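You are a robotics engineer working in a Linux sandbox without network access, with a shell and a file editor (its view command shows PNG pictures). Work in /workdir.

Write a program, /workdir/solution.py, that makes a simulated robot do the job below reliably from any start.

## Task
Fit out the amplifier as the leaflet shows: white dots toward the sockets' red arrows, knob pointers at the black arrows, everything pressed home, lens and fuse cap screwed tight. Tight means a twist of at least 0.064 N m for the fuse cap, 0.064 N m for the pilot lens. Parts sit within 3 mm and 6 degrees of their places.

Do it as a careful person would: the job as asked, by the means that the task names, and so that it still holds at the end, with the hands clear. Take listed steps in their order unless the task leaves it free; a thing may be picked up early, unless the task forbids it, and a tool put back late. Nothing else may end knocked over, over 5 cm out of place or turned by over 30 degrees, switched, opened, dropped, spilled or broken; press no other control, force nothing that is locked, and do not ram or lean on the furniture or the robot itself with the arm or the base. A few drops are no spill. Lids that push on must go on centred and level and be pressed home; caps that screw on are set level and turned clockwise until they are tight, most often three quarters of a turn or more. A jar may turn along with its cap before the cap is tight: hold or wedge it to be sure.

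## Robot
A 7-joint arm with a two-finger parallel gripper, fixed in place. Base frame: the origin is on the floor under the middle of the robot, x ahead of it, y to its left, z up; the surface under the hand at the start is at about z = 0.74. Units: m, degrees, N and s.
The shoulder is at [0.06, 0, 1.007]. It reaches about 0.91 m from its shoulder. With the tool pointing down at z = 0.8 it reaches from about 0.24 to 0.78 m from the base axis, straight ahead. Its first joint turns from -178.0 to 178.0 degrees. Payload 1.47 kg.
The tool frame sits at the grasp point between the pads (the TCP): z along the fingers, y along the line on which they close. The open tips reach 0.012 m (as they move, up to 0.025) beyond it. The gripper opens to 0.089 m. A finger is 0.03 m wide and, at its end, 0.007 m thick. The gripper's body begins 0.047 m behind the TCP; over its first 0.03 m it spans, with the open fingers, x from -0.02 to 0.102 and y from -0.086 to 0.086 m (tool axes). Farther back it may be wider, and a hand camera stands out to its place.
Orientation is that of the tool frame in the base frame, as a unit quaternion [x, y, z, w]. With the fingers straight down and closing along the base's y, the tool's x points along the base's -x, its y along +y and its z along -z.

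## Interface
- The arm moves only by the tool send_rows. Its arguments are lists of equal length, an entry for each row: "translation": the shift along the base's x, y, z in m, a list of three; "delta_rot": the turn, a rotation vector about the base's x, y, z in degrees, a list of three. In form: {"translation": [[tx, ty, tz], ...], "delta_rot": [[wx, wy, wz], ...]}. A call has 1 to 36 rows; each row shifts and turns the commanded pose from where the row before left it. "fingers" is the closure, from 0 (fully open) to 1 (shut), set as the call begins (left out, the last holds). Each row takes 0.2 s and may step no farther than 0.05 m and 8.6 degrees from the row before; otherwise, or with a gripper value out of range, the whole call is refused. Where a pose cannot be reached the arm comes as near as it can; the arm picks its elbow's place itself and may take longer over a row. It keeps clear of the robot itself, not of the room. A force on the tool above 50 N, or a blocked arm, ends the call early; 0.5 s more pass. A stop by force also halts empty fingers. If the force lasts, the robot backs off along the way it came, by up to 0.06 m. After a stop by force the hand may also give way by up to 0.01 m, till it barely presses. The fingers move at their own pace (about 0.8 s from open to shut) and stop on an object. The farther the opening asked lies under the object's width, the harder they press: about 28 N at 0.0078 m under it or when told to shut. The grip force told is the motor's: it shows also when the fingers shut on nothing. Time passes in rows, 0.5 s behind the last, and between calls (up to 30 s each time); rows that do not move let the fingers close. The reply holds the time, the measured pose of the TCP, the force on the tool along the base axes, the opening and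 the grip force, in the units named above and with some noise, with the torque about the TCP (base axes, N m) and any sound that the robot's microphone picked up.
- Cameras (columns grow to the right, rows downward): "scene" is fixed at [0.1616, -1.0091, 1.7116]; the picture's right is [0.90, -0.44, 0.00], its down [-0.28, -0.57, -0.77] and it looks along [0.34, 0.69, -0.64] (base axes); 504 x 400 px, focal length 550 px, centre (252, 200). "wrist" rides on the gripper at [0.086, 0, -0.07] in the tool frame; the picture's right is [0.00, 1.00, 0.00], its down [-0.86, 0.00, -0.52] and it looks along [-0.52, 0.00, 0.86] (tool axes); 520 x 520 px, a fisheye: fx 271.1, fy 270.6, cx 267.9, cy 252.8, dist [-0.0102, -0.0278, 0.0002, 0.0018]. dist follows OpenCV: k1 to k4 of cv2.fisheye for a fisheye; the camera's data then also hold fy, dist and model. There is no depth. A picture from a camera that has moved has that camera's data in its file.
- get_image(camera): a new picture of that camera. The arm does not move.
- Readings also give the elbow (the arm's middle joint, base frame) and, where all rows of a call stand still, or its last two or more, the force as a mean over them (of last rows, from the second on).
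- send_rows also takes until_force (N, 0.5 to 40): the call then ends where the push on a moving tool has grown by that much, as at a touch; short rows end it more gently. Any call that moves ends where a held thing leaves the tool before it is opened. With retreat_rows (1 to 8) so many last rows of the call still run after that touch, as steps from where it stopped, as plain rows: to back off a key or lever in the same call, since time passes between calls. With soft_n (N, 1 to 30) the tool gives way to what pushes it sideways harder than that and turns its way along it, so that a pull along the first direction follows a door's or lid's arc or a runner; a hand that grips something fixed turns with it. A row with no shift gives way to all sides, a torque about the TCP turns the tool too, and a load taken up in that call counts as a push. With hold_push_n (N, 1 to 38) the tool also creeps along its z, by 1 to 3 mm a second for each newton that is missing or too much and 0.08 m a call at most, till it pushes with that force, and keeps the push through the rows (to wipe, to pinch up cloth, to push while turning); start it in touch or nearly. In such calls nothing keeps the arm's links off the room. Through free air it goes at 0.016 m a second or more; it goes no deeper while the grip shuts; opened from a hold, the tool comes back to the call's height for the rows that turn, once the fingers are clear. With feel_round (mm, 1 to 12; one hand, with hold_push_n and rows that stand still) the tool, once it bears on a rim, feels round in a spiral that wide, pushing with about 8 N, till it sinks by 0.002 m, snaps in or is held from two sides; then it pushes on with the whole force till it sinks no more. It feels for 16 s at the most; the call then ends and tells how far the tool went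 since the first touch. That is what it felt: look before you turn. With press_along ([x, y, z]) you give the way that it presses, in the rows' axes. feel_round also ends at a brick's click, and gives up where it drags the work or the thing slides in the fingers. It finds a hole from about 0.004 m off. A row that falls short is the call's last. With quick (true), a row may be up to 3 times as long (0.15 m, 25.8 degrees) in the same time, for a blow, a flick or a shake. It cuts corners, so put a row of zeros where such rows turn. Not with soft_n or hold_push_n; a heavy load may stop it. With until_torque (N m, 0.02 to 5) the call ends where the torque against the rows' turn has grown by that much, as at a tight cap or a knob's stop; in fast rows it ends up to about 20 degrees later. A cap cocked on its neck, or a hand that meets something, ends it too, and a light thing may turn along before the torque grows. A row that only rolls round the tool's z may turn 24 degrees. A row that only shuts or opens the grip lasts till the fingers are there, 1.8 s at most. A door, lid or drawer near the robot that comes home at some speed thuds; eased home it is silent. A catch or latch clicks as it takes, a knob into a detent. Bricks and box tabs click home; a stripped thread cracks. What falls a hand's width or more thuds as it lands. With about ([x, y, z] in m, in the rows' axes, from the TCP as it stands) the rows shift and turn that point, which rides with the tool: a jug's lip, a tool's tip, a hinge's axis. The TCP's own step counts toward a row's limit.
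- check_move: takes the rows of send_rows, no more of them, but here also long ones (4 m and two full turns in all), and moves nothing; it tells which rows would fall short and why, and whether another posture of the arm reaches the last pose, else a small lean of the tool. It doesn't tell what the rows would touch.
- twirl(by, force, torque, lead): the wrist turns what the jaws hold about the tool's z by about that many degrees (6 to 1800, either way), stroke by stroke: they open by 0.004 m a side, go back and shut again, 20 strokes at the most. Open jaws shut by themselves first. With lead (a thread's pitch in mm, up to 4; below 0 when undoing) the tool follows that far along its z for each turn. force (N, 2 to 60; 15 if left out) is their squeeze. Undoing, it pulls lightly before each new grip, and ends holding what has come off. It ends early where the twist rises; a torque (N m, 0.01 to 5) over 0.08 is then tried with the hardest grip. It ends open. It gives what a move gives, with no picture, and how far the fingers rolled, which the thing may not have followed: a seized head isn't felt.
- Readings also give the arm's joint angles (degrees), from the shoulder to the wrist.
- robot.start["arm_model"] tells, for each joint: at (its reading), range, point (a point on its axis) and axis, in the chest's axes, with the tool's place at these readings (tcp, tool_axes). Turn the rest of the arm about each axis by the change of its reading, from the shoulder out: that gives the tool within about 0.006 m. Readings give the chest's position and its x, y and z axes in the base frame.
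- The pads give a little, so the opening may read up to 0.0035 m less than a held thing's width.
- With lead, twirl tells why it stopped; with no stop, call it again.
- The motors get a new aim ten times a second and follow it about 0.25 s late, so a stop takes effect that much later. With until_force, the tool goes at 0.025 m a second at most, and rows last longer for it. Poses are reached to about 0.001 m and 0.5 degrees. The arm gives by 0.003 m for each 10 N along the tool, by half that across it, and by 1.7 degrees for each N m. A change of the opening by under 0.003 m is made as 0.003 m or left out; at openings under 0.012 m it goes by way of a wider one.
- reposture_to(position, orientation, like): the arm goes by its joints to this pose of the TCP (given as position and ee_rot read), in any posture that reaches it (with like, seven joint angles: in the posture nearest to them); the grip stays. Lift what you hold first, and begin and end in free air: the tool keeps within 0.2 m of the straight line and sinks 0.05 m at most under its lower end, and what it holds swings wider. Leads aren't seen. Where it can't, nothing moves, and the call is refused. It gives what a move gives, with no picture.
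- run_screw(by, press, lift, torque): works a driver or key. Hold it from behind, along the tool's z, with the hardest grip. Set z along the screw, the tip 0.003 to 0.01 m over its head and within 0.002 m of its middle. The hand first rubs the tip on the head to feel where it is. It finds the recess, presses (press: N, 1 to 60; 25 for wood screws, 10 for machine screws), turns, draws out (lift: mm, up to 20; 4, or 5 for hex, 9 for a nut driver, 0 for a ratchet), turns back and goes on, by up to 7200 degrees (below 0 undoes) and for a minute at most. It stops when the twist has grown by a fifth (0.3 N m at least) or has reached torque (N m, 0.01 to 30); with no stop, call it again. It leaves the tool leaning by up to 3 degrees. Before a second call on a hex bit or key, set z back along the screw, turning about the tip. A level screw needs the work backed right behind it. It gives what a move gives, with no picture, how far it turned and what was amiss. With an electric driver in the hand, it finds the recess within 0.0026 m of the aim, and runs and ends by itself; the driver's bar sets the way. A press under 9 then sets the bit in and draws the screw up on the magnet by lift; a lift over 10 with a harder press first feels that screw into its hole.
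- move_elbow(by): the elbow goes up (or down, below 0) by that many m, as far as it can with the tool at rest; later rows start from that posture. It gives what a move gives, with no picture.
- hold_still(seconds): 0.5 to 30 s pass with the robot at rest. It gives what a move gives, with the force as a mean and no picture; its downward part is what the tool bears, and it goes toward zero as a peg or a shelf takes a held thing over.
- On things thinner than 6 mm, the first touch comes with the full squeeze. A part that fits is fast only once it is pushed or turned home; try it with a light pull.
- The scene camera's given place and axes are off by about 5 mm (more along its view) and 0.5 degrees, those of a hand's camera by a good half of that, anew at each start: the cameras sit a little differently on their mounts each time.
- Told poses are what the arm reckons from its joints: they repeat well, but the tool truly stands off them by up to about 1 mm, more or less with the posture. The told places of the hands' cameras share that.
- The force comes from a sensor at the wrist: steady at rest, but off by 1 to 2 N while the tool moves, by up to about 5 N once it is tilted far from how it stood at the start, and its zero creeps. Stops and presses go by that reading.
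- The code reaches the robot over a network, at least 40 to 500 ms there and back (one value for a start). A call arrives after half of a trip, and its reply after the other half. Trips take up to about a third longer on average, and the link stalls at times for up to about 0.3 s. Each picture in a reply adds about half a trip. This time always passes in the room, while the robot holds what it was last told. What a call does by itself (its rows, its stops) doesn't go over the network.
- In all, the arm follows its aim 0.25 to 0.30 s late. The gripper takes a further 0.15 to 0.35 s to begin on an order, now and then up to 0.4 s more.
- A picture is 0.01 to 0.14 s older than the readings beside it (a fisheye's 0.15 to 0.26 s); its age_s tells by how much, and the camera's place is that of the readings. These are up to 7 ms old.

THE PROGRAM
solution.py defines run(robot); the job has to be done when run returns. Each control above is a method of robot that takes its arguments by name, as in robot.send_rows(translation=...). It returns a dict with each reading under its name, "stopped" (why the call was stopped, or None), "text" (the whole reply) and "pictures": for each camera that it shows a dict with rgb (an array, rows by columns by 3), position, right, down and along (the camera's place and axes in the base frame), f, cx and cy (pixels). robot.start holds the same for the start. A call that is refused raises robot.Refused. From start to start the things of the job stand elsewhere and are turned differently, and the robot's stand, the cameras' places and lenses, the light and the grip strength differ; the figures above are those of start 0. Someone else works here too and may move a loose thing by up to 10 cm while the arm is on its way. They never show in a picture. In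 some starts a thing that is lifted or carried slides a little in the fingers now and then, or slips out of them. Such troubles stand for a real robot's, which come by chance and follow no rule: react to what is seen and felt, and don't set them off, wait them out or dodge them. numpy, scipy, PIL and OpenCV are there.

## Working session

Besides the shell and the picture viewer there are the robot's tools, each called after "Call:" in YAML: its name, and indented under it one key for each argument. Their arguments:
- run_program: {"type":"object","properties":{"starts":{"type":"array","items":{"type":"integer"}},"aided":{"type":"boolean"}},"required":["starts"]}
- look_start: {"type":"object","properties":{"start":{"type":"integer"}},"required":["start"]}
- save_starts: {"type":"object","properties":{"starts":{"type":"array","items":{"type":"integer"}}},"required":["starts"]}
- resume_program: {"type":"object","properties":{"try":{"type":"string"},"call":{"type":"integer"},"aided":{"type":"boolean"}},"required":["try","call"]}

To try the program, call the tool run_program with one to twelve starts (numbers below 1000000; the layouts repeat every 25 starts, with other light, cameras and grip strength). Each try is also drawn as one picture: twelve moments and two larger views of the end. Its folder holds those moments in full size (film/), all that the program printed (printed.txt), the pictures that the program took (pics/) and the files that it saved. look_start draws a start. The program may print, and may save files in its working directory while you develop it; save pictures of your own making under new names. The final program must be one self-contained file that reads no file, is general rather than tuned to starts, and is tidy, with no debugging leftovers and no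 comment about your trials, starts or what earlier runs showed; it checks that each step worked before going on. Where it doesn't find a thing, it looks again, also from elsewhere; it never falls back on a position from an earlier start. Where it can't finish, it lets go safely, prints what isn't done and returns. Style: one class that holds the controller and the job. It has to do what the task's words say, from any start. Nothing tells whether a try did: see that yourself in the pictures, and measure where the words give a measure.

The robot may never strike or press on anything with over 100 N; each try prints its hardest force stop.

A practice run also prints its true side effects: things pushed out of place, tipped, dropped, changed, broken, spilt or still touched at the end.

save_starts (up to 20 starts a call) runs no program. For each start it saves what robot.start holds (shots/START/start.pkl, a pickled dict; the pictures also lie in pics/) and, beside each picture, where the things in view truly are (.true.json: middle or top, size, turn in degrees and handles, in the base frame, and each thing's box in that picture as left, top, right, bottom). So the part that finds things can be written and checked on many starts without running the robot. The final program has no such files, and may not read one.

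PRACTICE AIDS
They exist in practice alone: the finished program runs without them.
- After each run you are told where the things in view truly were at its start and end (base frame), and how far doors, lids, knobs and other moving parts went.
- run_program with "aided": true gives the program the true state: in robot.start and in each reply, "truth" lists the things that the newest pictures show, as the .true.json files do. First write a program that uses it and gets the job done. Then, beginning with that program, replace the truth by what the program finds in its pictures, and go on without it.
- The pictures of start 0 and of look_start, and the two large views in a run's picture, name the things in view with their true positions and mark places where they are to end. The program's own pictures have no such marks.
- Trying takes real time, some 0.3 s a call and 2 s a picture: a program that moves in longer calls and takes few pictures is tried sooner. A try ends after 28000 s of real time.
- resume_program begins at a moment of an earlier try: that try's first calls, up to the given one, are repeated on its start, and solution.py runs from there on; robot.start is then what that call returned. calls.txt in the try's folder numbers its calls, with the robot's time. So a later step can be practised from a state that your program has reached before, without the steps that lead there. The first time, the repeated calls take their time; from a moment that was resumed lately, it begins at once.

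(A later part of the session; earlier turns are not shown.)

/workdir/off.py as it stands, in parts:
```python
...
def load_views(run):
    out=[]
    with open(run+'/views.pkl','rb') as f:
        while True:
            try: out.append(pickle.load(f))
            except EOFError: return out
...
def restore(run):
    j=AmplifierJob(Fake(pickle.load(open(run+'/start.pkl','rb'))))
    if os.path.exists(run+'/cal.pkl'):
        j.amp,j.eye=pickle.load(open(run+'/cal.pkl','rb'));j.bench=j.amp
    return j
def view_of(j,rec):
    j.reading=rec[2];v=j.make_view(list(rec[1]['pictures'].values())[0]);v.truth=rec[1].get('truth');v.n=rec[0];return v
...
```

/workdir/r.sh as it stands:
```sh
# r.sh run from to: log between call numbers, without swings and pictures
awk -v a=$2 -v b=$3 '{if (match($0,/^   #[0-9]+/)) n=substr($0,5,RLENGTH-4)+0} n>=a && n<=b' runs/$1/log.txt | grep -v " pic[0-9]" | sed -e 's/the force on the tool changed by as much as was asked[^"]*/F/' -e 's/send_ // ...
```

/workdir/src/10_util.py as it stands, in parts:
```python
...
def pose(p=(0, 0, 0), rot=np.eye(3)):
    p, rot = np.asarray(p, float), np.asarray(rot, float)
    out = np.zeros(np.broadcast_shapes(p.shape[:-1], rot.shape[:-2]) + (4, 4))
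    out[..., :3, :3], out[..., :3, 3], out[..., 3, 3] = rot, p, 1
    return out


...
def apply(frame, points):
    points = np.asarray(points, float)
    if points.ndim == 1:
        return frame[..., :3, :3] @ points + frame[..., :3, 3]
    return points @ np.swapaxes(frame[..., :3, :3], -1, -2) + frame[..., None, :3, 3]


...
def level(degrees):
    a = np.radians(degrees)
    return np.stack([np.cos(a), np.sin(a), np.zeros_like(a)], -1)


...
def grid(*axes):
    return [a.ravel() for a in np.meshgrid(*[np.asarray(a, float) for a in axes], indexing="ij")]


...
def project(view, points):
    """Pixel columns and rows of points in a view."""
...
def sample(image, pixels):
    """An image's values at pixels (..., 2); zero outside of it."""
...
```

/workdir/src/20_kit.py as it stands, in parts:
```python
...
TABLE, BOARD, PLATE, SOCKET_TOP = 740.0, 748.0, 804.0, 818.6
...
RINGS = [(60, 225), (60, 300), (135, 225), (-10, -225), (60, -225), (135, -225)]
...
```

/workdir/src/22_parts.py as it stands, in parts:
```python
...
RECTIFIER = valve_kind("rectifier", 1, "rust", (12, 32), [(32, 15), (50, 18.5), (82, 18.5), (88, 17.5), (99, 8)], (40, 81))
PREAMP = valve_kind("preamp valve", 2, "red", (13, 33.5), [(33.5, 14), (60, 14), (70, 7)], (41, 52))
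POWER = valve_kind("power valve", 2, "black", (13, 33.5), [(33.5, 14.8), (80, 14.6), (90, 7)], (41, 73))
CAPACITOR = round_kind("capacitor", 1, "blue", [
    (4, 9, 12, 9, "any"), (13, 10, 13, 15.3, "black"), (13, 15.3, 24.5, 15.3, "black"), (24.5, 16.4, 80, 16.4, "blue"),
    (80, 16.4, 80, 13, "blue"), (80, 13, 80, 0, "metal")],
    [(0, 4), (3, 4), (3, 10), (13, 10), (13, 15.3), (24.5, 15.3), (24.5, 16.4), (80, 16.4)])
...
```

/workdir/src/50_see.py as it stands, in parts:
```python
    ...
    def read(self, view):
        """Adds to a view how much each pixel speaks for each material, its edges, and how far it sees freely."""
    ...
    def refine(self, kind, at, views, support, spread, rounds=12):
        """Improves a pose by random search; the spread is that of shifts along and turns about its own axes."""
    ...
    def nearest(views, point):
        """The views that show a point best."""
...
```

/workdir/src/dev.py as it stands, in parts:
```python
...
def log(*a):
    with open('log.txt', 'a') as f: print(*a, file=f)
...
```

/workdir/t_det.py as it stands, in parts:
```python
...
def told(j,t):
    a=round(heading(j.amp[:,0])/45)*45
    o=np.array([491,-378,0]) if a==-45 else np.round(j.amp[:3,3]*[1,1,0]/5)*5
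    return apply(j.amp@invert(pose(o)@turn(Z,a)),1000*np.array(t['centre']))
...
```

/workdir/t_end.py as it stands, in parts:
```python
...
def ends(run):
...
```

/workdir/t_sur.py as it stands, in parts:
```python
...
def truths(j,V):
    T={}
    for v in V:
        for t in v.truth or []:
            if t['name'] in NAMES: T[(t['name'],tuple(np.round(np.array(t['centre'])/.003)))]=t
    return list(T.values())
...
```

```bash
cd /workdir && grep -n "^> push_on\|^> fit_knob\|^> screw_on\|^> insert\|^> secure" runs/022_start7/log.txt | cut -c1-120; grep -B14 "^< press" runs/022_start7/log.txt | grep -v "swing\|pic[0-9]" | sed -e 's/the force on the tool changed by as much as was asked[^"]*/F/' -e 's/send_ //' -e "s/'stops so far[^']*'//" -e 's/  */ /g' | grep "until_force': \(3\|20\|31\|40\)}\|^< press" | cut -c1-150 | head -80
```

```text
37:> push_on rectifier [ 62.  -32.  805.5] 13 7 call 43
134:> push_on capacitor [ 62.   32.  805.5] 13 7 call 126
228:> push_on preamp valve [ -8.  125.  805.5] 13 7 call 204
272:> push_on preamp valve [ -8.   62.  805.5] 13 7 call 241
340:> push_on power valve [ -8.  -46.  805.5] 13 7 call 298
434:> push_on power valve [  -8.  -100.   805.5] 13 7 call 378
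509:> push_on shield [ -8. 125. 805.] 72 8 call 443
588:> push_on shield [ -8.  62. 805.] 72 8 call 512
675:> push_on guard [ -8. -73. 803.] 50 9 call 589
717:> insert_fuse fuse [ -64. -118.  806.] 19 12 call 625
755:> screw_on lens [-64. -55. 807.] 12 5.20 call 657
788:> screw_on lens [-64. -55. 807.] 12 5.20 call 685
892:> screw_on fuse cap [ -64. -118.  818.] 22 5.60 call 795
986:> fit_knob knob [-64. 120. 806.] 15 8 call 893
1048:> fit_knob knob [-64.  65. 806.] 15 8 call 945
1116:> fit_knob knob [-64.  65. 806.] 15 8 call 1004
1152:> fit_knob knob [-64.  10. 806.] 15 8 call 1034
 #21 t40 K[ 15.5 14.8 827.4] F[ 0.1 -0.1 0.6] w0.0/22 {'until_force': 3} ["stopped in row 18: F"]
< press -0.54 set() 
 #121 t209 K[ 62.5 -32. 930. ] F[-0.4 -0.2 0.4] w0.0/21 {'until_force': 3} ["stopped in row 14: F"]
 #122 t214 K[ 66.4 -32.4 928.9] F[-1.3 0. 1.4] w0.0/23 {'until_force': 20} ['heard: snap', "stopped in row 19: F"]
< press 0.39 {'snap'} 
 #197 t342 K[ 62.2 32. 910.2] F[-0.4 -0.1 0.7] w0.0/20 {'until_force': 3} ["stopped in row 16: F"]
 #198 t346 K[ 65.1 33.7 910.4] F[-0.5 0.3 2.5] w0.0/20 {'until_force': 20} ["stopped in row 17: F"]
 #199 t351 K[ 65.9 34.2 908.9] F[-2.7 -0.6 4. ] w0.0/20 {'until_force': 31} ['heard: snap', "stopped in row 22: F"]
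< press -0.61 {'snap'} 
 #235 t407 K[ -7.6 124.9 899.9] F[-0.1 -0.2 0.7] w0.0/23 {'until_force': 3} ["stopped in row 16: F"]
 #236 t411 K[ -4.2 126.1 900.2] F[-0.5 -0.3 1.5] w0.0/23 {'until_force': 20} ["stopped in row 16: F"]
 #237 t416 K[ -3.3 126.5 898.9] F[-2. -0.9 3.8] w0.0/22 {'until_force': 31} ['heard: snap', "stopped in row 21: F"]
< press -0.61 {'snap'} 
 #293 t508 K[ -7.8 61.9 900. ] F[0.4 0. 0.7] w0.0/23 {'until_force': 3} ["stopped in row 16: F"]
 #294 t512 K[ -4.1 62.7 899.2] F[ 0.2 -0.1 0.1] w0.0/22 {'until_force': 20} ['heard: snap', "stopped in row 16: F"]
< press -0.31 {'snap'} 
 #373 t648 K[ -7.4 -45.7 920. ] F[-0.2 0. 0.5] w0.0/20 {'until_force': 3} ["stopped in row 16: F"]
 #374 t652 K[ -3.1 -46.3 919.4] F[ 0.1 0.2 -0.1] w0.0/20 {'until_force': 20} ['heard: snap', "stopped in row 17: F"]
< press -0.11 {'snap'} 
 #438 t760 K[ -7.5 -99.8 920. ] F[ 0. -0.3 0.6] w0.0/20 {'until_force': 3} ["stopped in row 17: F"]
 #439 t764 K[ -5.1 -100. 918.9] F[-0.9 0.2 1.9] w0.0/20 {'until_force': 20} ['heard: snap', "stopped in row 15: F"]
< press -0.61 {'snap'} 
 #496 t855 K[ -8. 125. 906.9] F[ 0.2 -0.3 1. ] w0.0/22 {'until_force': 3} ["stopped in row 17: F"]
 #497 t859 K[ -4.8 126.9 907.7] F[-0.8 -0.2 3.2] w0.0/22 {'until_force': 20} ["stopped in row 17: F"]
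 #498 t864 K[ -3.4 127.4 908. ] F[-0.7 -0.2 4.1] w0.0/21 {'until_force': 31} ["stopped in row 21: F"]
 #499 t869 K[ -3.3 127.6 906.8] F[-14.2 -4.9 35.6] w0.0/22 {'until_force': 40} ['heard: pop']
< press -0.21 {'pop', 'snap'} 
 #504 t877 K[ -8. 125.1 907.1] F[0.2 0. 0.7] w0.0/22 {'until_force': 3} ["stopped in row 15: F"]
 #505 t881 K[ -4.3 127. 907.2] F[0.6 0.1 1.9] w0.0/22 {'until_force': 20} ["stopped in row 17: F"]
 #506 t886 K[ -0.3 129.7 907.5] F[-0.6 -0.3 3.9] w0.0/21 {'until_force': 31} ["stopped in row 22: F"]
 #507 t892 K[ 1.6 130.7 906.7] F[-13.9 -3.9 36.8] w0.0/22 {'until_force': 40} ['heard: pop']
< press -0.31 {'pop'} 
 #568 t993 K[ -8.3 62.2 907.2] F[ 0.1 -0.4 1.4] w0.0/21 {'until_force': 3} ["stopped in row 17: F"]
 #569 t997 K[ -5.1 63. 906.2] F[ 0.4 -0.4 0.7] w0.0/21 {'until_force': 20} ['heard: snap', "stopped in row 16: F"]
< press -0.81 {'pop', 'snap'} 
 #574 t1006 K[ -7.6 61.6 906. ] F[ 0.3 -0.4 1.3] w0.0/22 {'until_force': 3} ["stopped in row 19: F"]
 #575 t1009 K[ -7.8 61.6 906. ] F[-0.7 -0.7 2.1] w0.0/22 {'until_force': 20} ["stopped in row 13: F"]
 #576 t1013 K[ -7.5 61.7 906. ] F[-1.2 -0.8 4.1] w0.0/22 {'until_force': 31} ["stopped in row 18: F"]
 #577 t1018 K[ -7.4 61.7 906. ] F[-1.2 -1. 4.2] w0.0/21 {'until_force': 40} ["stopped in row 22: F"]
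< press -1.01 set() 
 #582 t1027 K[ -8. 125. 907.1] F[-0.1 -0.6 1.2] w0.0/22 {'until_force': 3} ["stopped in row 17: F"]
 #583 t1031 K[ -4.2 127. 907.2] F[ 0.3 -0.5 2.3] w0.0/22 {'until_force': 20} ["stopped in row 17: F"]
 #584 t1036 K[ 0.9 129.7 907.1] F[0.1 0.2 4. ] w0.0/21 {'until_force': 31} ["stopped in row 22: F"]
 #585 t1041 K[ 5.6 132.1 906.1] F[-4.7 -1.2 31.8] w0.0/22 {'until_force': 40} 
< press -0.91 set() 
 #618 t1108 K[ -7.5 -73.4 929.9] F[ 0.1 -0.8 1.6] w0.0/22 {'until_force': 3} ["stopped in row 14: F"]
 #619 t1112 K[ -5.1 -73.3 930. ] F[-0.1 -0.5 2.8] w0.0/22 {'until_force': 20} ["stopped in row 16: F"]
 #620 t1117 K[ -3.9 -73. 928.8] F[-1.8 -0.2 4.4] w0.0/22 {'until_force': 31} ['heard: snap', "stopped in row 22: F"]
< press 0.79 {'snap'} 
 #653 t1169 K[ -63.6 -117.9 861.8] F[ 0.4 -0.6 1.6] w0.0/22 {'until_force': 3} ["stopped in row 17: F"]
< press -0.21 set() 
 #791 t1400 K[-63.5 -55. 849.8] F[ 0.8 -0.7 1.7] w0.0/22 {'until_force': 3} ["stopped in row 16: F"]
< press -0.21 set() 
 #889 t1571 K[ -63.6 -117.6 866.1] F[ 0.6 -1.1 2.2] w0.0/22 {'until_force': 3} ["stopped in row 16: F"]
< press 0.09 set() 
 #939 t1652 K[-64.2 120. 849.1] F[ 1. -1.2 1.7] w0.0/22 {'until_force': 3} ["stopped in row 11: F"]
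 #940 t1655 K[-63.7 120.2 849. ] F[ 0.2 -1.2 3.4] w0.0/22 {'until_force': 20} ["stopped in row 11: F"]
 #941 t1659 K[-64. 119.9 848. ] F[-0.9 -1.7 4.3] w0.0/22 {'until_force': 31} ['heard: snap', "stopped in row 17: F"]
< press 0.99 {'snap'} 
 #1029 t1810 K[-63.8 65.3 849.1] F[ 0.7 -0.8 1.8] w0.0/22 {'until_force': 3} ["stopped in row 14: F"]
 #1030 t1813 K[-63.7 65.3 848. ] F[ 0.6 -0.7 1.1] w0.0/23 {'until_force': 20} ['heard: snap', "stopped in row 11: F"]
< press 0.99 {'snap'} 
 #1079 t1896 K[-64.1 10.4 849.2] F[ 0.5 -0.8 1.4] w0.0/21 {'until_force': 3} ["stopped in row 11: F"]
 #1080 t1899 K[-63.6 10.5 849.1] F[-0.1 -0.8 2.9] w0.0/22 {'until_force': 20} ["stopped in row 12: F"]
 #1081 t1903 K[-64.1 10.3 847.8] F[-1.1 -0.8 3.9] w0.0/22 {'until_force': 31} ['heard: snap', "stopped in row 18: F"]
< press 0.79 {'snap'} 
```

```bash
cd /workdir && cat t_end.py && python3 t_end.py 022_start7,022_start13,022_start14 && ls runs | tr '\n' ' '
```

```text
from off import *
import re
def ends(run):
    j=restore(run);L=load_views(run);S=[]
    with open(run+'/state.pkl','rb') as g:
        while True:
            try: S.append(pickle.load(g))
            except EOFError: break
    pic=None
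    for line in open(run+'/log.txt'):
        m=re.search(r'#(\d+) pic(\d+)',line)
        if m: n,pic=map(int,m.groups())
        if line.startswith('< end_is_closed'):
            v=view_of(j,L[pic]);s=[x for x in S if x['n']<n][-1];best=None
            for p,d in zip(j.parts,s['parts']):
                if p.kind is SHIELD and d['at'] is not None and not d['fitted']:
                    for e in (d['at']@pose(78*Z),d['at']@turn(X,180)):
                        w=v.pose[:3,3]-e[:3,3]
                        if unit(w)@e[:3,2]>0.2 and (best is None or np.linalg.norm(w)<best[0]): best=np.linalg.norm(w),e
            yield v,best[1],line.split()[4]
if __name__=='__main__':
    ims=[]
    for run in sys.argv[1].split(','):
        for v,e,r in ends('runs/'+run):
            ims.append(label(billboard(v,e[:3,3],64,200,up=Z if abs(e[2,2])<.7 else X),run[-7:]+' '+r))
    save(tile(ims,7))
002_start1 004_start0 005_start0 005_start12 005_start5 006_start0 006_start12 007_start6 008_start12 009_start1 010_start0 011_start14 011_start15 012_start0 012_start1 012_start10 012_start13 012_start14 012_start15 012_start18 012_start2 012_start3 012_start4 012_start7 012_start9 013_start0 013_start7 014_start13 014_start7 014_start9 015_start7 015_start9 016_start7 017_start7 018_start7 019_start7 020_start7 021_start7 022_start13 022_start14 022_start7 
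```

View /workdir/tmp/a.png

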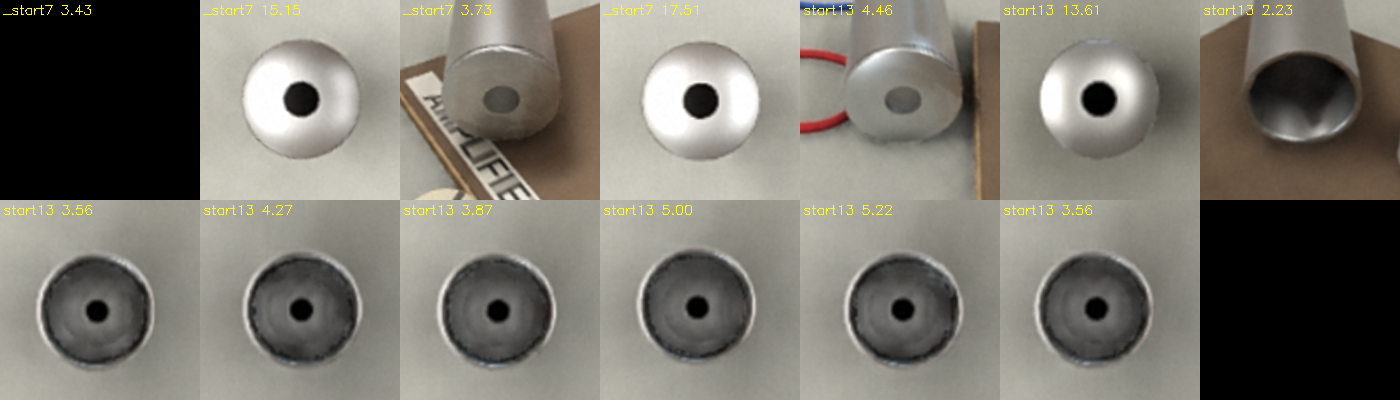

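```bash
cd /workdir && cat > t_end2.py <<'E'
from t_end import *
def feat(view,end):
    x, y = grid(np.arange(-5, 5.1, 0.5), np.arange(-5, 5.1, 0.5))
    circles = np.array([2.4, 4.5, 7.2, 9.5])[:, None, None] * level(np.arange(0.0, 360, 15)) + np.stack([x, y, 0 * x], -1)[:, None, None]
    core, inner, outer, face = np.moveaxis(np.log(sample(view.rgb.sum(2), project(view, apply(end, circles))) + 30), 1, 0)
    low, high = np.percentile(outer - inner, (20, 80), axis=1)
    ratio = np.maximum(low, -high) / (np.mean(np.abs(inner - core) + np.abs(face - outer), 1) + 0.04)
    i=ratio.argmax()
    return ratio.max(), low[i], x[i], y[i]
for run in sys.argv[1].split(','):
    for v,e,r in ends('runs/'+run): print(run,r,np.round(feat(v,e),2).tolist())
E
python3 t_end2.py 022_start7,022_start13,022_start14; cat off.py; cat t_sur.py; cat t_lay.py
```

```text
022_start7 3.43 [-0.0, 0.0, -5.0, -5.0]
022_start7 15.15 [8.35, 1.87, 0.0, -0.5]
022_start7 3.73 [2.15, 0.29, 0.0, -0.5]
022_start7 17.51 [9.2, 1.91, 0.0, -0.5]
022_start13 4.46 [3.19, 0.33, 0.5, 1.5]
022_start13 13.61 [4.98, 2.22, -0.5, 0.5]
022_start13 2.23 [0.18, 0.07, 1.5, 5.0]
022_start13 3.56 [0.16, -0.31, -4.5, -1.5]
022_start13 4.27 [0.06, -0.16, 3.5, 4.0]
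022_start13 3.87 [0.09, -0.21, -5.0, -1.0]
022_start13 5.00 [0.1, -0.16, 3.5, -3.0]
022_start13 5.22 [0.08, -0.53, 5.0, -3.0]
022_start13 3.56 [0.07, -0.28, -3.0, -3.5]
import glob,sys,pickle,json,time,os
exec(''.join(open(f).read() for f in sorted(glob.glob('/workdir/src/[0-8]*.py'))))
np.set_printoptions(precision=1,suppress=True,linewidth=200)
cv2.setNumThreads(1)
class Fake:
    class Refused(Exception): pass
    def __init__(s,start): s.start=start
def load_views(run):
    out=[]
    with open(run+'/views.pkl','rb') as f:
        while True:
            try: out.append(pickle.load(f))
            except EOFError: return out
def tile(ims,k):
    h=max(i.shape[0] for i in ims);w=max(i.shape[1] for i in ims)
    ims=[np.pad(i,((0,h-i.shape[0]),(0,w-i.shape[1]),(0,0))) for i in ims]
    while len(ims)%k: ims=ims+[np.zeros_like(ims[0])]
    return np.vstack([np.hstack(ims[i:i+k]) for i in range(0,len(ims),k)])
def label(im,t,y=14):
    im=np.ascontiguousarray(np.clip(im,0,255).astype(np.uint8));cv2.putText(im,str(t),(3,y),0,0.45,(255,255,0),1);return im
def save(im,name='a'): cv2.imwrite('/workdir/tmp/%s.png'%name,np.clip(im,0,255).astype(np.uint8)[:,:,::-1])
def restore(run):
    j=AmplifierJob(Fake(pickle.load(open(run+'/start.pkl','rb'))))
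    if os.path.exists(run+'/cal.pkl'):
        j.amp,j.eye=pickle.load(open(run+'/cal.pkl','rb'));j.bench=j.amp
    return j
def view_of(j,rec):
    j.reading=rec[2];v=j.make_view(list(rec[1]['pictures'].values())[0]);v.truth=rec[1].get('truth');v.n=rec[0];return v
RUNS=sorted(glob.glob('/workdir/runs/012_start*'),key=lambda r:int(r.split('start')[1]))
def close_views(run):
    """[(truth, [views])] of a survey run"""
    j=restore(run);L=load_views(run);todo=pickle.load(open(run+'/todo.pkl','rb'));k=11;out=[]
    for t in todo:
        if 'cartridge' in t['name']: continue
        n=2 if max(t['size'])>0.05 or 'lens' in t['name'] else 1
        out.append((t,[view_of(j,x) for x in L[k:k+n]]));k+=n
    return j,out
def billboard(v,c,size,n=300,up=None,ticks=0):
    d=unit(v.pose[:3,3]-c);f=along(c,d,v.pose[:3,1] if up is None else -np.asarray(up,float))
    P=plan_view(f,size/2,size/2,size/(n-1));px=project(v,P).astype(np.float32)
    im=label(cv2.remap(v.rgb,px[...,0],px[...,1],cv2.INTER_CUBIC),'')
    if ticks:
        for a in np.arange(-20,21)*ticks:
            for b in np.arange(-20,21)*ticks:
                cv2.circle(im,(int(round((n-1)*(.5+a/size))),int(round((n-1)*(.5+b/size)))),1,(255,0,0) if a==0 or b==0 else (0,255,0),-1)
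    return im
from t_det import *
def truths(j,V):
    T={}
    for v in V:
        for t in v.truth or []:
            if t['name'] in NAMES: T[(t['name'],tuple(np.round(np.array(t['centre'])/.003)))]=t
    return list(T.values())
def compare(j,T,tol=4):
    o=[]
    for p in j.parts:
        if p.at is None: o.append(p.kind.name+' NONE');continue
        c=[t for t in T if NAMES[t['name']] is p.kind]
        if not c: continue
        t=min(c,key=lambda t:np.linalg.norm(told(j,t)-middle(p.kind,p.at)));e=np.linalg.norm(told(j,t)-middle(p.kind,p.at));tl=lean(p.at[:3,2])
        if e>tol or abs(tl-t['tilt'])>8 or p.quality<.35: o.append('%s e%.0f t%.0f/%d q%.2f'%(p.kind.name[:5],e,tl,t['tilt'],p.quality))
    return o
def plan_image(j,V):
    P=plan_view(j.bench@pose((20,0,755)),290,540,1.);tot=0;W=1e-9
    for v in V:
        px=project(v,P);a=v.pose[:3,3]-P;d=np.linalg.norm(a,axis=-1);w=(sample(v.depth,px)>d-70)*(a[...,2]/d)**30+1e-12
        tot=tot+w[...,None]*sample(v.rgb,px);W=W+w
    im=label(tot/W[...,None],'')
    for p in j.parts:
        if p.at is None: continue
        for q in apply(invert(j.bench)@p.at,p.kind.skin): cv2.circle(im,(int(q[1]+540),int(q[0]+270)),0,(0,255,0),-1)
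        q=apply(invert(j.bench)@p.at,0*Z);cv2.putText(im,p.kind.name[:3],(int(q[1]+540),int(q[0]+270)),0,.4,(255,0,255))
    return im
if __name__=='__main__':
  ims=[]
  for r in RUNS:
    s=r.split('start')[1]
    if sys.argv[1]!='a' and s not in sys.argv[1].split(','): continue
    j=restore(r);V=[view_of(j,x) for x in load_views(r)[5:11]];t0=time.time()
    j.take_stock(V);pickle.dump(j.bare,open(f'tmp/bare{s}.pkl','wb'));print(len(j.bare),apply(invert(j.bench),j.table_spots(j.parts[1],3)[:,:3,3])[:,:2].round().tolist(),end=' ')
    print(s,'%.0fs'%(time.time()-t0),compare(j,truths(j,V)),flush=True);ims.append(plan_image(j,V))
    pickle.dump([p.at for p in j.parts],open(f'tmp/sur{s}.pkl','wb'))
  save(tile(ims[:4],2))
from off import *
AB={'plug-in capacitor':'C','rectifier valve':'R','preamp valve':'a','power valve':'P','valve shield':'S','valve guard':'G','fuse cap':'c','pilot lens':'L','pointer knob':'k'}
for s in range(25):
    T={}
    for f in glob.glob(f'shots/{s}/pics/*.true.json'):
        for t in json.load(open(f))['things']: T[(t['name'],tuple(t['centre']))]=t
    j=AmplifierJob(Fake(pickle.load(open(f'shots/{s}/start.pkl','rb'))));V=[j.make_view(p) for p in j.robot.start['pictures'].values()]
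    K=max((j.match_chassis(v,(450,0),600,np.arange(0,360,15),6) for v in V),key=lambda m:m[0])[1]
    ch=[t for t in T.values() if 'chassis' in t['name']]
    if ch: K[:2,3]=1000*np.array(ch[0]['centre'][:2])
    sh=apply(invert(K),[60,0,0])
    o=[]
    for t in sorted(T.values(),key=lambda t:AB.get(t['name'],'z')):
        if t['name'] in AB:
            p=apply(invert(K),1000*np.array(t['centre']));n=AB[t['name']]
            if n in 'kcL' and t.get('tilt',0)<3: continue
            if t.get('tilt',0)<3: o.append(n+'^');continue
            o.append('%s(%d,%d,%d/%d)'%(n,*p[:2],p[2]-740,t.get('tilt',0)))
    print(s,round(heading(K[:,0])),'J1',sh[:2].round().astype(int),' '.join(o))
```

```bash
cd /workdir && time python3 t_lay.py
```

```text
0 0 J1 [-505   20] C(139,165,25/90) G(121,-302,30/90) L(-50,-361,13/27) P(141,3,23/91) P^ R(131,82,26/86) S(-41,328,28/90) S(109,357,26/101) a(191,245,22/90) a(93,284,23/93)
1 0 J1 [-510  210] C(225,205,16/90) G^ P(163,-184,23/91) P(-201,-334,15/91) R(156,6,26/86) S(-50,352,26/80) S(81,352,26/80) a(153,130,23/93) a(-49,247,23/93) k(-125,212,13/26)
2 0 J1 [-564    6] C(26,250,25/90) G^ L(-48,-397,10/139) P(130,-120,23/91) P(-31,-266,23/91) R(148,-181,26/86) S(-59,294,28/90) S(146,271,28/90) a(67,181,23/93) a(25,323,23/93) k(-127,286,13/32)
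3 0 J1 [-555  170] C(155,148,25/90) G^ L(-111,-353,14/32) P(152,63,23/91) P(-79,-177,23/91) R(171,-114,26/86) S(-115,478,20/90) S(183,315,27/90) a(80,198,23/93) a(88,313,23/93)
4 0 J1 [-505  220] C(246,336,17/90) G^ L(-73,-402,10/90) P(15,-275,23/91) P(-121,-255,21/100) R(162,-50,26/86) S(-2,321,28/90) S(132,339,27/90) a(142,171,23/93) a(-95,336,23/94)
5 0 J1 [-505   20] C(20,278,25/90) G(45,-310,30/90) P(124,-129,23/91) P(-36,-208,23/91) R(141,-194,26/86) S(134,346,27/90) S(-145,505,20/90) a(85,261,23/92) a(122,294,23/93)
6 0 J1 [-505   20] C(178,217,24/90) G^ P(77,-193,23/91) P(-110,-263,22/90) R(150,1,26/86) S(-16,278,28/90) S(170,285,27/90) a(164,161,23/93) a(147,380,15/93)
7 0 J1 [-505  -30] C(171,161,25/90) G^ P(172,-29,23/91) P(-108,-353,22/102) R(155,-195,26/86) S(-70,323,27/90) S(153,285,28/90) a^ a(-171,338,15/93)
8 0 J1 [-505   20] C(175,251,25/90) G^ P(90,-223,23/91) P(-123,-295,21/101) R(146,-129,26/86) S(-34,330,28/90) S(152,368,19/90) a(160,185,23/93) a(36,329,23/93)
9 0 J1 [-505   20] C(142,258,25/90) G^ L(-42,-380,9/166) P(171,20,23/91) P^ R(138,-173,26/86) S(-70,311,28/90) S(-5,292,28/90) a(58,271,23/93) a(73,340,23/93)
10 0 J1 [-522  108] C(132,177,25/90) G^ L(-69,-373,13/27) P(163,-117,23/93) P(-249,-237,15/91) R(149,-228,26/86) S(-19,323,27/90) S(168,289,27/90) a^ a^
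11 0 J1 [-510   12] C^ G(111,-256,43/82) P(64,-187,23/91) P(-33,-200,23/91) R(157,-87,26/86) S(-11,259,28/90) S(124,340,27/90) a(137,130,23/93) a(98,276,23/93)
12 0 J1 [-505   20] C^ G(135,-321,30/90) P^ P(-10,-185,23/91) R(153,-50,26/86) S(49,372,25/82) S(118,326,27/90) a(138,162,23/93) a^ k(-118,228,13/30)
13 0 J1 [-555  -30] C(219,240,17/91) G(92,-310,30/90) P(177,-73,23/91) P(-44,-314,23/91) R(99,-229,26/86) S(141,291,28/90) S(152,380,20/90) a(26,266,23/94) a(-102,233,23/93)
14 180 J1 [575  20] C(32,245,25/90) G(109,-277,49/87) P(203,-93,16/92) P^ R(118,-51,26/86) S(-41,332,27/90) S(201,349,26/100) a(238,271,15/92) a(128,374,15/93)
15 -45 J1 [-572  -37] C(135,193,24/90) G^ P(177,-58,23/93) P^ R(171,39,26/86) S(161,366,19/90) S(-16,328,27/90) a^ a(-130,383,15/93)
16 0 J1 [-505  -80] C(142,183,24/90) G^ P(126,-60,23/91) P(99,-428,15/91) R(102,-232,25/87) S(92,363,25/81) S(140,280,27/90) a(34,203,23/93) a(-17,350,23/114)
17 0 J1 [-505   20] C(154,166,25/90) G(57,-293,30/90) P(181,-61,23/91) P(-80,-478,15/91) R(55,-182,25/87) S(199,320,26/80) S(-32,260,28/90) a(105,229,23/93) a(71,332,23/93)
18 0 J1 [-505  -80] C(173,143,25/90) G(53,-249,37/87) P(174,-89,23/91) P(-29,-284,23/91) R(151,-3,26/86) S(-97,272,28/90) S(130,375,19/90) a(215,313,18/82) a(18,291,23/92)
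19 0 J1 [-555  120] C(113,169,24/90) G(-35,-289,30/90) P(188,-219,22/90) P(-197,-393,15/91) R(155,-73,26/86) S(-21,335,27/90) S(106,292,27/90) a(31,214,23/93) a(-3,263,23/93)
20 0 J1 [-505   70] C(79,180,25/90) G(98,-283,30/90) L(-110,-356,13/30) P(140,-115,23/91) P^ R(145,-186,26/86) S(187,357,26/101) S(106,370,19/90) a(269,238,15/93) a(78,267,23/93)
21 0 J1 [-555  170] C(102,196,24/90) G^ P(127,-168,23/91) P(-225,-187,15/91) R(141,-9,26/86) S(-78,333,27/90) S(121,318,27/90) a(35,197,23/93) a(287,303,15/92)
22 0 J1 [-504  120] C(174,278,24/91) G^ P(169,93,23/91) P(-117,-229,21/101) R(166,-110,26/86) S(180,345,27/90) S(63,503,19/90) a(129,162,23/93) a(-139,214,15/91)
23 0 J1 [-510  126] C(138,172,25/90) G(97,-306,30/90) P(163,-57,23/91) P(-33,-244,23/91) R(147,-189,26/86) S(-21,349,27/90) S(-96,371,25/81) a(87,270,23/93) a(168,298,23/93) k(-125,276,13/27)
24 0 J1 [-505 -180] C(155,149,25/90) G(158,-190,30/90) P(136,-39,23/91) P(-217,-240,15/91) R(89,-241,26/86) S(30,328,28/90) S(131,331,27/90) a(47,256,23/93) a(-126,305,19/79)
real	0m14.074s
user	0m14.088s
sys	0m0.149s
```

```bash
cd /workdir && cat t_plan.py; cat t_det.py | head -20; cat ed.py
```

```text
from t_sur import *
exec(open('src/dev.py').read().split('def show')[0].split('TRUE =')[1].split('\n',1)[1])
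for s in sys.argv[1].split(','):
    j=restore(f'runs/012_start{s}');j.bare=pickle.load(open(f'tmp/bare{s}.pkl','rb'));t0=time.time();o=[]
    for p,at in zip(j.parts,pickle.load(open(f'tmp/sur{s}.pkl','rb'))): p.at=at
    txt=[]
    def take(p,hop):
        h=p.kind.holds[hop.hold];txt.append('%s%.1f/%d>%d%s'%('' if p is cur else p.kind.name[:3],hop.cost,lean(-(hop.start@h)[:3,2]),lean(-(hop.end@h)[:3,2]),'s%d'%hop.stroke if hasattr(hop,'stroke') else ''));j.held=p
    def set_down(at):
        j.held.at=pose(at[:3,3]*[1,1,0]+j.ground(at[:3,3])*Z) if j.held.kind.height<30 and lean(at[:3,2])<30 else at
    def nudge(p):
        tool,sh=j.plan_nudge(p,j.solids(p))
        if tool is None: raise RuntimeError('NONE')
        roll=abs(unit(sh)@p.at[:3,2])<.3;txt.append('ROLL' if roll else 'PUSH');p.at=pose(sh/2 if roll else sh-6*unit(sh))@p.at
    j.take,j.set_down,j.nudge=take,set_down,nudge
    j.examine=lambda p:[0];j.find_dot=lambda p:None;j.pointer_in=lambda v,a:np.random.rand()*360
    for k,pl,*_ in j.steps():
        cur=[p for p in j.parts if p.kind is k and not p.fitted][0];txt.clear()
        if cur.at is None: txt.append('missing')
        else:
            try: j.fetch(cur,j.amp@pl)
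            except RuntimeError as e: txt.append('!!'+str(e))
        cur.at=j.amp@pl;cur.fitted=True;o.append(k.name[:3]+' '+' '.join(txt))
    print(s,'%.0fs'%(time.time()-t0),' | '.join(o),flush=True)
from off import *
NAMES={'plug-in capacitor':CAPACITOR,'rectifier valve':RECTIFIER,'preamp valve':PREAMP,'power valve':POWER,'valve shield':SHIELD,'valve guard':GUARD,'fuse cap':CAP,'pilot lens':LENS,'pointer knob':KNOB}
def centre(k,at): return apply(at,k.height/2*Z)
def told(j,t):
    a=round(heading(j.amp[:,0])/45)*45
    o=np.array([491,-378,0]) if a==-45 else np.round(j.amp[:3,3]*[1,1,0]/5)*5
    return apply(j.amp@invert(pose(o)@turn(Z,a)),1000*np.array(t['centre']))
def draw(v,k,at,size=None,n=200):
    c=centre(k,at);size=size or (1.5*k.height+20 if k.round else 190)
    im=billboard(v,c,size,n);f=along(c,unit(v.pose[:3,3]-c),v.pose[:3,1])
    a=along(at[:3,3],at[:3,2],v.pose[:3,3]-c) if k.round else at
    P=apply(a,k.edges[:,:3] if k.round else k.spots[:-60,:3]);e=apply(invert(f),v.pose[:3,3]);L=apply(invert(f),P);L=e+(L-e)*(e[2]/(e[2]-L[:,2]))[:,None]
    for p in L: cv2.circle(im,(int(round((n-1)*(.5+p[1]/size))),int(round((n-1)*(.5+p[0]/size)))),0,(0,255,0),-1)
    p=apply(invert(f),at[:3,3]);cv2.circle(im,(int((n-1)*(.5+p[1]/size)),int((n-1)*(.5+p[0]/size))),2,(255,0,255),-1)
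    return im
if __name__=='__main__':
    ims=[];out={};E={}
    for s in ('0,1,2,3,4,7,9,10,13,14,15,18' if sys.argv[1]=='a' else sys.argv[1]).split(','):
        j,C=close_views(f'runs/012_start{s}')
        for i,(t,V) in enumerate(C):
def sub(f,a,b,n=1):
    f='/workdir/src/'+[x for x in __import__('os').listdir('/workdir/src') if x.startswith(f)][0]
    s=open(f).read();assert a in s,(f,a);open(f,'w').write(s.replace(a,b) if n==0 else s.replace(a,b,n))
def cut(f,a,b,new):
    f='/workdir/src/'+[x for x in __import__('os').listdir('/workdir/src') if x.startswith(f)][0]
    s=open(f).read();i=s.index(a);k=s.index(b,i+1) if b else len(s);open(f,'w').write(s[:i]+new+s[k:])
```

```bash
cd /workdir && cat > t_ring.py <<'E'
from t_sur import *
for r in RUNS+['/workdir/runs/022_start14','/workdir/runs/022_start7']:
    j=restore(r);V=[view_of(j,x) for x in load_views(r)[5:11]]
    for v in V: j.read(v)
    T=truths(j,V);o=[]
    for ring in RINGS:
        at=j.bench@pose((*ring,BOARD+1));near=j.nearest(V,at[:3,3])
        q=[j.refine(k,at,near,None,[1,1,0,0,0,0],4)[0] for k in (CAPACITOR,PREAMP,RECTIFIER,POWER)]
        t=[t['name'][:4] for t in T if t['tilt']<5 and np.linalg.norm((told(j,t)-at[:3,3])[:2])<10]
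        if t or max(q)>0.15: o.append('%s %s'%(t,np.round(q,2).tolist()))
    print(r[-12:],' | '.join(o))
E
python3 t_ring.py; python3 t_sur.py 14
```

```text
s/012_start0 [] [-0.06, 0.24, 0.02, 0.1] | ['powe'] [0.13, 0.52, 0.39, 0.67]
s/012_start1 
s/012_start2 [] [0.03, 0.18, 0.03, 0.17] | [] [-0.06, 0.1, -0.03, 0.17]
s/012_start3 [] [-0.05, 0.17, 0.02, 0.1]
s/012_start4 [] [0.03, 0.09, 0.25, 0.24]
s/012_start7 ['prea'] [0.05, 0.75, 0.38, 0.41]
s/012_start9 [] [0.14, 0.1, -0.05, 0.17] | ['powe'] [0.18, 0.54, 0.4, 0.78]
/012_start10 ['prea'] [0.06, 0.69, 0.34, 0.42] | ['prea'] [0.06, 0.67, 0.33, 0.39]
/012_start13 [] [0.03, 0.2, 0.1, 0.25] | [] [-0.04, 0.1, 0.07, 0.21]
/012_start14 ['powe'] [0.19, 0.48, 0.39, 0.65] | [] [-0.01, 0.04, -0.04, 0.2]
/012_start15 ['prea'] [0.06, 0.8, 0.38, 0.43] | ['powe'] [0.17, 0.55, 0.42, 0.75]
/012_start18 [] [0.0, 0.3, 0.23, 0.46] | [] [-0.04, 0.09, 0.09, 0.18]
/022_start14 ['powe'] [0.15, 0.55, 0.47, 0.71] | [] [-0.03, 0.06, -0.03, 0.2]
s/022_start7 ['prea'] [0.05, 0.73, 0.37, 0.41] | [] [0.02, 0.02, 0.03, 0.15]
160 [[315.0, 315.0], [135.0, -435.0], [45.0, 435.0]] 14 17s ['guard e15 t86/87 q0.56', 'shiel e2 t81/100 q0.33', 'fuse NONE']
```

```bash
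cd /workdir && sh r.sh 022_start7 657 700 XXX 150 | head -60; sh r.sh 022_start7 945 1012 | head -70
```

```text
MOVED cartridge fuse [ -63.8 -118.5 821.8] tilt 0 yaw 180.0 call 657
< check_chassis [565.6 30.5 0.2] 0.12 
> screw_on lens [-64. -55. 807.] 12 5.20 call 657
 #658 t1174 swing K[-110. 1. 996.] q[ 5 -34 0 152 -2 35 6] dq0 
 #659 t1177 swing K[ -21. -272. 907.] q[-17 8 -5 123 -26 35 89] dq5 
 #660 t1178 swing K[ -45. -262. 816.] q[-21 18 -2 123 -26 36 89] dq2 
 #663 t1181 swing K[ -10. -309. 834.] q[-32 41 -1 80 9 77 85] dq1 
< locate . K[ -44.2 -325.7 757.5] tilt 0 head 0.0 q0.75 TRUE d[ 1. -0.6 -0.7] tilt 0 yaw 169.0 ft [0.748, 0.767] 
< plan_screw hop(12.9/11.1 final) lean 15>15 end K[-64. -55. 816.] pitch 15 50.0 
> take lens hop(12.9/11.1 final) call 665
 #666 t1184 K[ -9.9 -308.8 833.5] F[ 0.4 -0.8 0.9] w28.7/0 g 
 #667 t1186 swing K[ -37. -318. 825.] q[-26 28 -1 103 -17 55 119] dq1 
< confirm q0.78 off 1.2 
 #670 t1190 K[ -45.7 -327.5 776.4] F[ 0.9 -0.1 1. ] w28.7/0 u7 
 #671 t1192 K[ -45.5 -327.6 776.7] F[ 0.9 -0.2 0.9] w20.4/27 g 
 #672 t1194 K[ -46. -327.3 817.5] F[ 1.2 -0.2 0.9] w20.4/28 u15 
! lower no clear way for the arm
! screw_on no clear way for the arm
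> recover call 672
 #674 t1200 K[ -45.3 -327.2 887. ] F[ 1. -0.3 0.7] w20.4/27 u25 
 #675 t1201 swing K[ -45. -327. 808.] q[-27 29 -1 104 -18 52 119] dq1 
 #676 t1202 K[ -46. -326.9 784.1] F[0.8 0. 0.9] w20.4/28 u5 
 #677 t1205 K[ -45.7 -326.8 776.8] F[ 0.8 -0.2 1.2] w20.4/28 u4 S10
< lower above 0.1 
 #678 t1206 K[ -45.7 -326.8 776.8] F[ 0.9 -0.4 1.1] w28.7/0 g 
 #679 t1208 K[ -36.2 -317.5 824.4] F[ 0.9 -0.5 0.9] w28.7/0 
 #680 t1210 K[ -36.5 -318.1 855. ] F[0.7 0. 0.9] w28.7/0 u15 
 #681 t1212 swing K[ -27. -322. 903.] q[-24 21 -2 102 -16 58 118] dq0 
 #682 t1213 swing K[ -18. 58. 1013.] q[ 14 5 1 104 -12 74 140] dq1 
 #683 t1215 swing K[-24. 54. 928.] q[ 14 15 1 104 -12 74 140] dq1 
< check_chassis [565.3 30.9 0.2] 0.18 
> screw_on lens [-64. -55. 807.] 12 5.20 call 685
 #686 t1218 swing K[-19. 56. 970.] q[ 14 10 1 104 -12 74 140] dq0 
 #687 t1220 swing K[ 16. -284. 973.] q[-21 12 1 106 -21 51 114] dq1 
 #688 t1221 swing K[ -13. -272. 815.] q[-20 28 -1 106 -21 51 114] dq1 
 #691 t1224 swing K[ 4. -337. 884.] q[-39 33 3 85 14 69 109] dq3 
 #692 t1226 swing K[ -6. -330. 834.] q[-36 38 0 84 16 70 108] dq0 
< locate . K[ -44.1 -325.3 757.5] tilt 0 head -120.1 q0.75 TRUE d[ 0.8 -0.5 -0.7] tilt 0 yaw 168.0 ft [0.748, 0.767] 
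< plan_screw hop(14.3/13.3 final) lean 45>45 end K[-64. -55. 816.] pitch 45 60.0 
> take lens hop(14.3/13.3 final) call 694
 #695 t1230 swing K[ 7. -308. 863.] q[-14 52 -3 61 -28 96 140] dq3 
 #696 t1231 swing K[ -7. -304. 815.] q[-16 57 1 61 -31 96 141] dq1 
< confirm q0.81 off 0.3 
 #699 t1235 K[ -38.4 -322.9 779. ] F[ 2.1 1.1 -0.5] w28.7/0 u7 
 #700 t1236 K[ -37.8 -321.9 779. ] F[2.1 1. 0.1] w20.7/22 g 
< check_chassis [565.4 30.9 0.2] 0.08 
> fit_knob knob [-64. 65. 806.] 15 8 call 945
< locate . K[-123.6 265.3 748.5] tilt 0 head -0.1 q0.72 TRUE d[0.6 0.1 0.3] tilt 0 yaw -60.0 ft [0.74, 0.757] 
< plan_fit hop(8.6/0.4 final) lean 15>15 end K[-64. 65. 814.] pitch 15 
< plan_hop hop(2.4/0.0 final) lean 15>15 end K[-227. 374. 748.] pitch 15 cpu3
> take knob hop(2.4/0.0 rest) call 951
 #952 t1675 K[-119.4 303.9 823.8] F[ 1.2 -0.6 1. ] w30.8/0 g 
< confirm q0.55 off 1.0 
 #956 t1682 K[-128.3 265.8 772.4] F[ 1.1 -0.5 1.1] w30.8/0 u7 
 #957 t1684 K[-128.2 265.8 772.4] F[ 1.2 -0.6 1. ] w22.8/28 g 
 #958 t1686 K[-127.7 265.9 812.4] F[ 1.1 -0.7 1. ] w22.8/27 u15 
 #960 t1690 K[-230.5 377.1 780.1] F[ 1. -0.8 1.1] w22.8/28 u5 
 #961 t1692 K[-230.7 376.8 772.3] F[ 0.9 -1. 1.2] w22.8/28 u4 S10
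< lower above -0.1 
 #962 t1694 K[-230.7 376.8 772.3] F[ 0.8 -0.9 0.9] w31.6/0 g 
 #963 t1695 K[-219.3 369.7 820.5] F[ 0.8 -1. 0.7] w31.6/0 
< locate . K[-226.8 374.1 748.5] tilt 0 head -30.0 q0.79 TRUE d[0.9 0.4 0.3] tilt 0 yaw -90.0 ft [0.74, 0.757] 
< plan_fit hop(1.5/0.4 final) lean 0>0 end K[-64. 65. 814.] pitch 0 
> take knob hop(1.5/0.4 final) call 969
< confirm q0.74 off 0.2 
 #973 t1708 K[-226.6 374. 767.2] F[ 0.7 -1.1 1. ] w31.6/0 u7 
 #974 t1709 K[-226.6 374. 767.1] F[ 0.6 -1.1 1.1] w22.8/23 g 
 #975 t1712 K[-226.5 374.2 807.4] F[ 0.5 -1.2 1.1] w22.8/22 u15 
 #978 t1718 K[-63.5 64.8 852.5] F[ 0.7 -1. 1. ] w22.8/22 u5 
 #979 t1720 K[-63.4 65. 844.6] F[ 0.6 -1.1 1.2] w22.8/22 u4 S9
< lower above 11.5 
 #980 t1722 K[-62.1 64.5 846.3] F[ 0.5 -1.2 1.3] w22.8/22 u4 S7
 #981 t1724 K[-64.5 65.1 845.9] F[ 1.3 -1.3 1.3] w22.8/22 u4 S9
 #982 t1727 K[-64.4 64.2 845.5] F[2.1 0.8 2. ] w22.8/23 u4 S9
 #983 t1729 K[-63.9 65.2 845. ] F[ 1.1 -1.5 1.2] w22.8/23 u4 S8
 #984 t1731 K[-60.3 64.7 846.8] F[ 0.5 -0.8 1.6] w22.8/23 u4 S7
 #985 t1733 K[-67.2 65.9 847.1] F[ 0.5 -0.9 1.4] w22.8/22 u4 S8
 #986 t1735 K[-62.4 62.7 847. ] F[ 0.7 -0.8 1.1] w22.8/22 u4 S9
 #987 t1738 K[-65.4 67.1 846.9] F[ 0.6 -0.6 1.5] w22.8/23 u4 S8
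 #988 t1740 K[-61.9 65.6 846.3] F[ 0.5 -1. 1.2] w22.8/22 u4 S8
 #989 t1742 K[-65.4 63.8 846.7] F[ 1.3 -0.5 1.1] w22.8/23 u4 S8
 #990 t1744 K[-59.2 63.8 846.7] F[ 0.6 -0.9 1.4] w22.8/23 u4 S8
 #991 t1747 K[-68.3 66.4 846.6] F[ 0.5 -0.9 1.6] w22.8/22 u4 S8
 #992 t1749 K[-57.3 62.8 846.6] F[ 0.4 -0.9 1.6] w22.8/22 u4 S9
 #993 t1752 K[-70.8 66.9 846.6] F[ 0.7 -1.1 1.3] w22.8/22 u4 S9
! seat the knob didn't go into its place
! fit_knob the knob didn't go into its place
> recover call 993
 #995 t1756 K[-70.8 66.7 917.2] F[ 0.6 -0.8 0.9] w22.8/22 u25 
 #997 t1760 K[-226.3 374. 774.5] F[ 0.7 -0.9 1. ] w22.8/22 u5 
 #998 t1763 K[-225.9 374.3 766.9] F[ 0.5 -1.1 1.4] w22.8/22 u4 S11
< lower above -0.2 
 #999 t1764 K[-225.9 374.3 766.8] F[ 0.5 -0.8 1. ] w32.0/0 g 
 #1000 t1766 K[-226.6 373.6 816.4] F[ 0.5 -1. 0.9] w32.0/0 
 #1001 t1768 K[-226.7 373.7 846.6] F[ 0.6 -1. 0.9] w32.0/0 u15 
< check_chassis [565.4 30.9 0.2] 0.02 
> fit_knob knob [-64. 65. 806.] 15 8 call 1004
< locate . K[-226.7 373.8 748.5] tilt 0 head 165.3 q0.78 TRUE d[0.4 0.4 0.3] tilt 0 yaw -90.0 ft [0.74, 0.757] 
< plan_fit hop(4.4/3.4 final) lean 0>0 end K[-64. 65. 814.] pitch 0 
> take knob hop(4.4/3.4 final) call 1010
```

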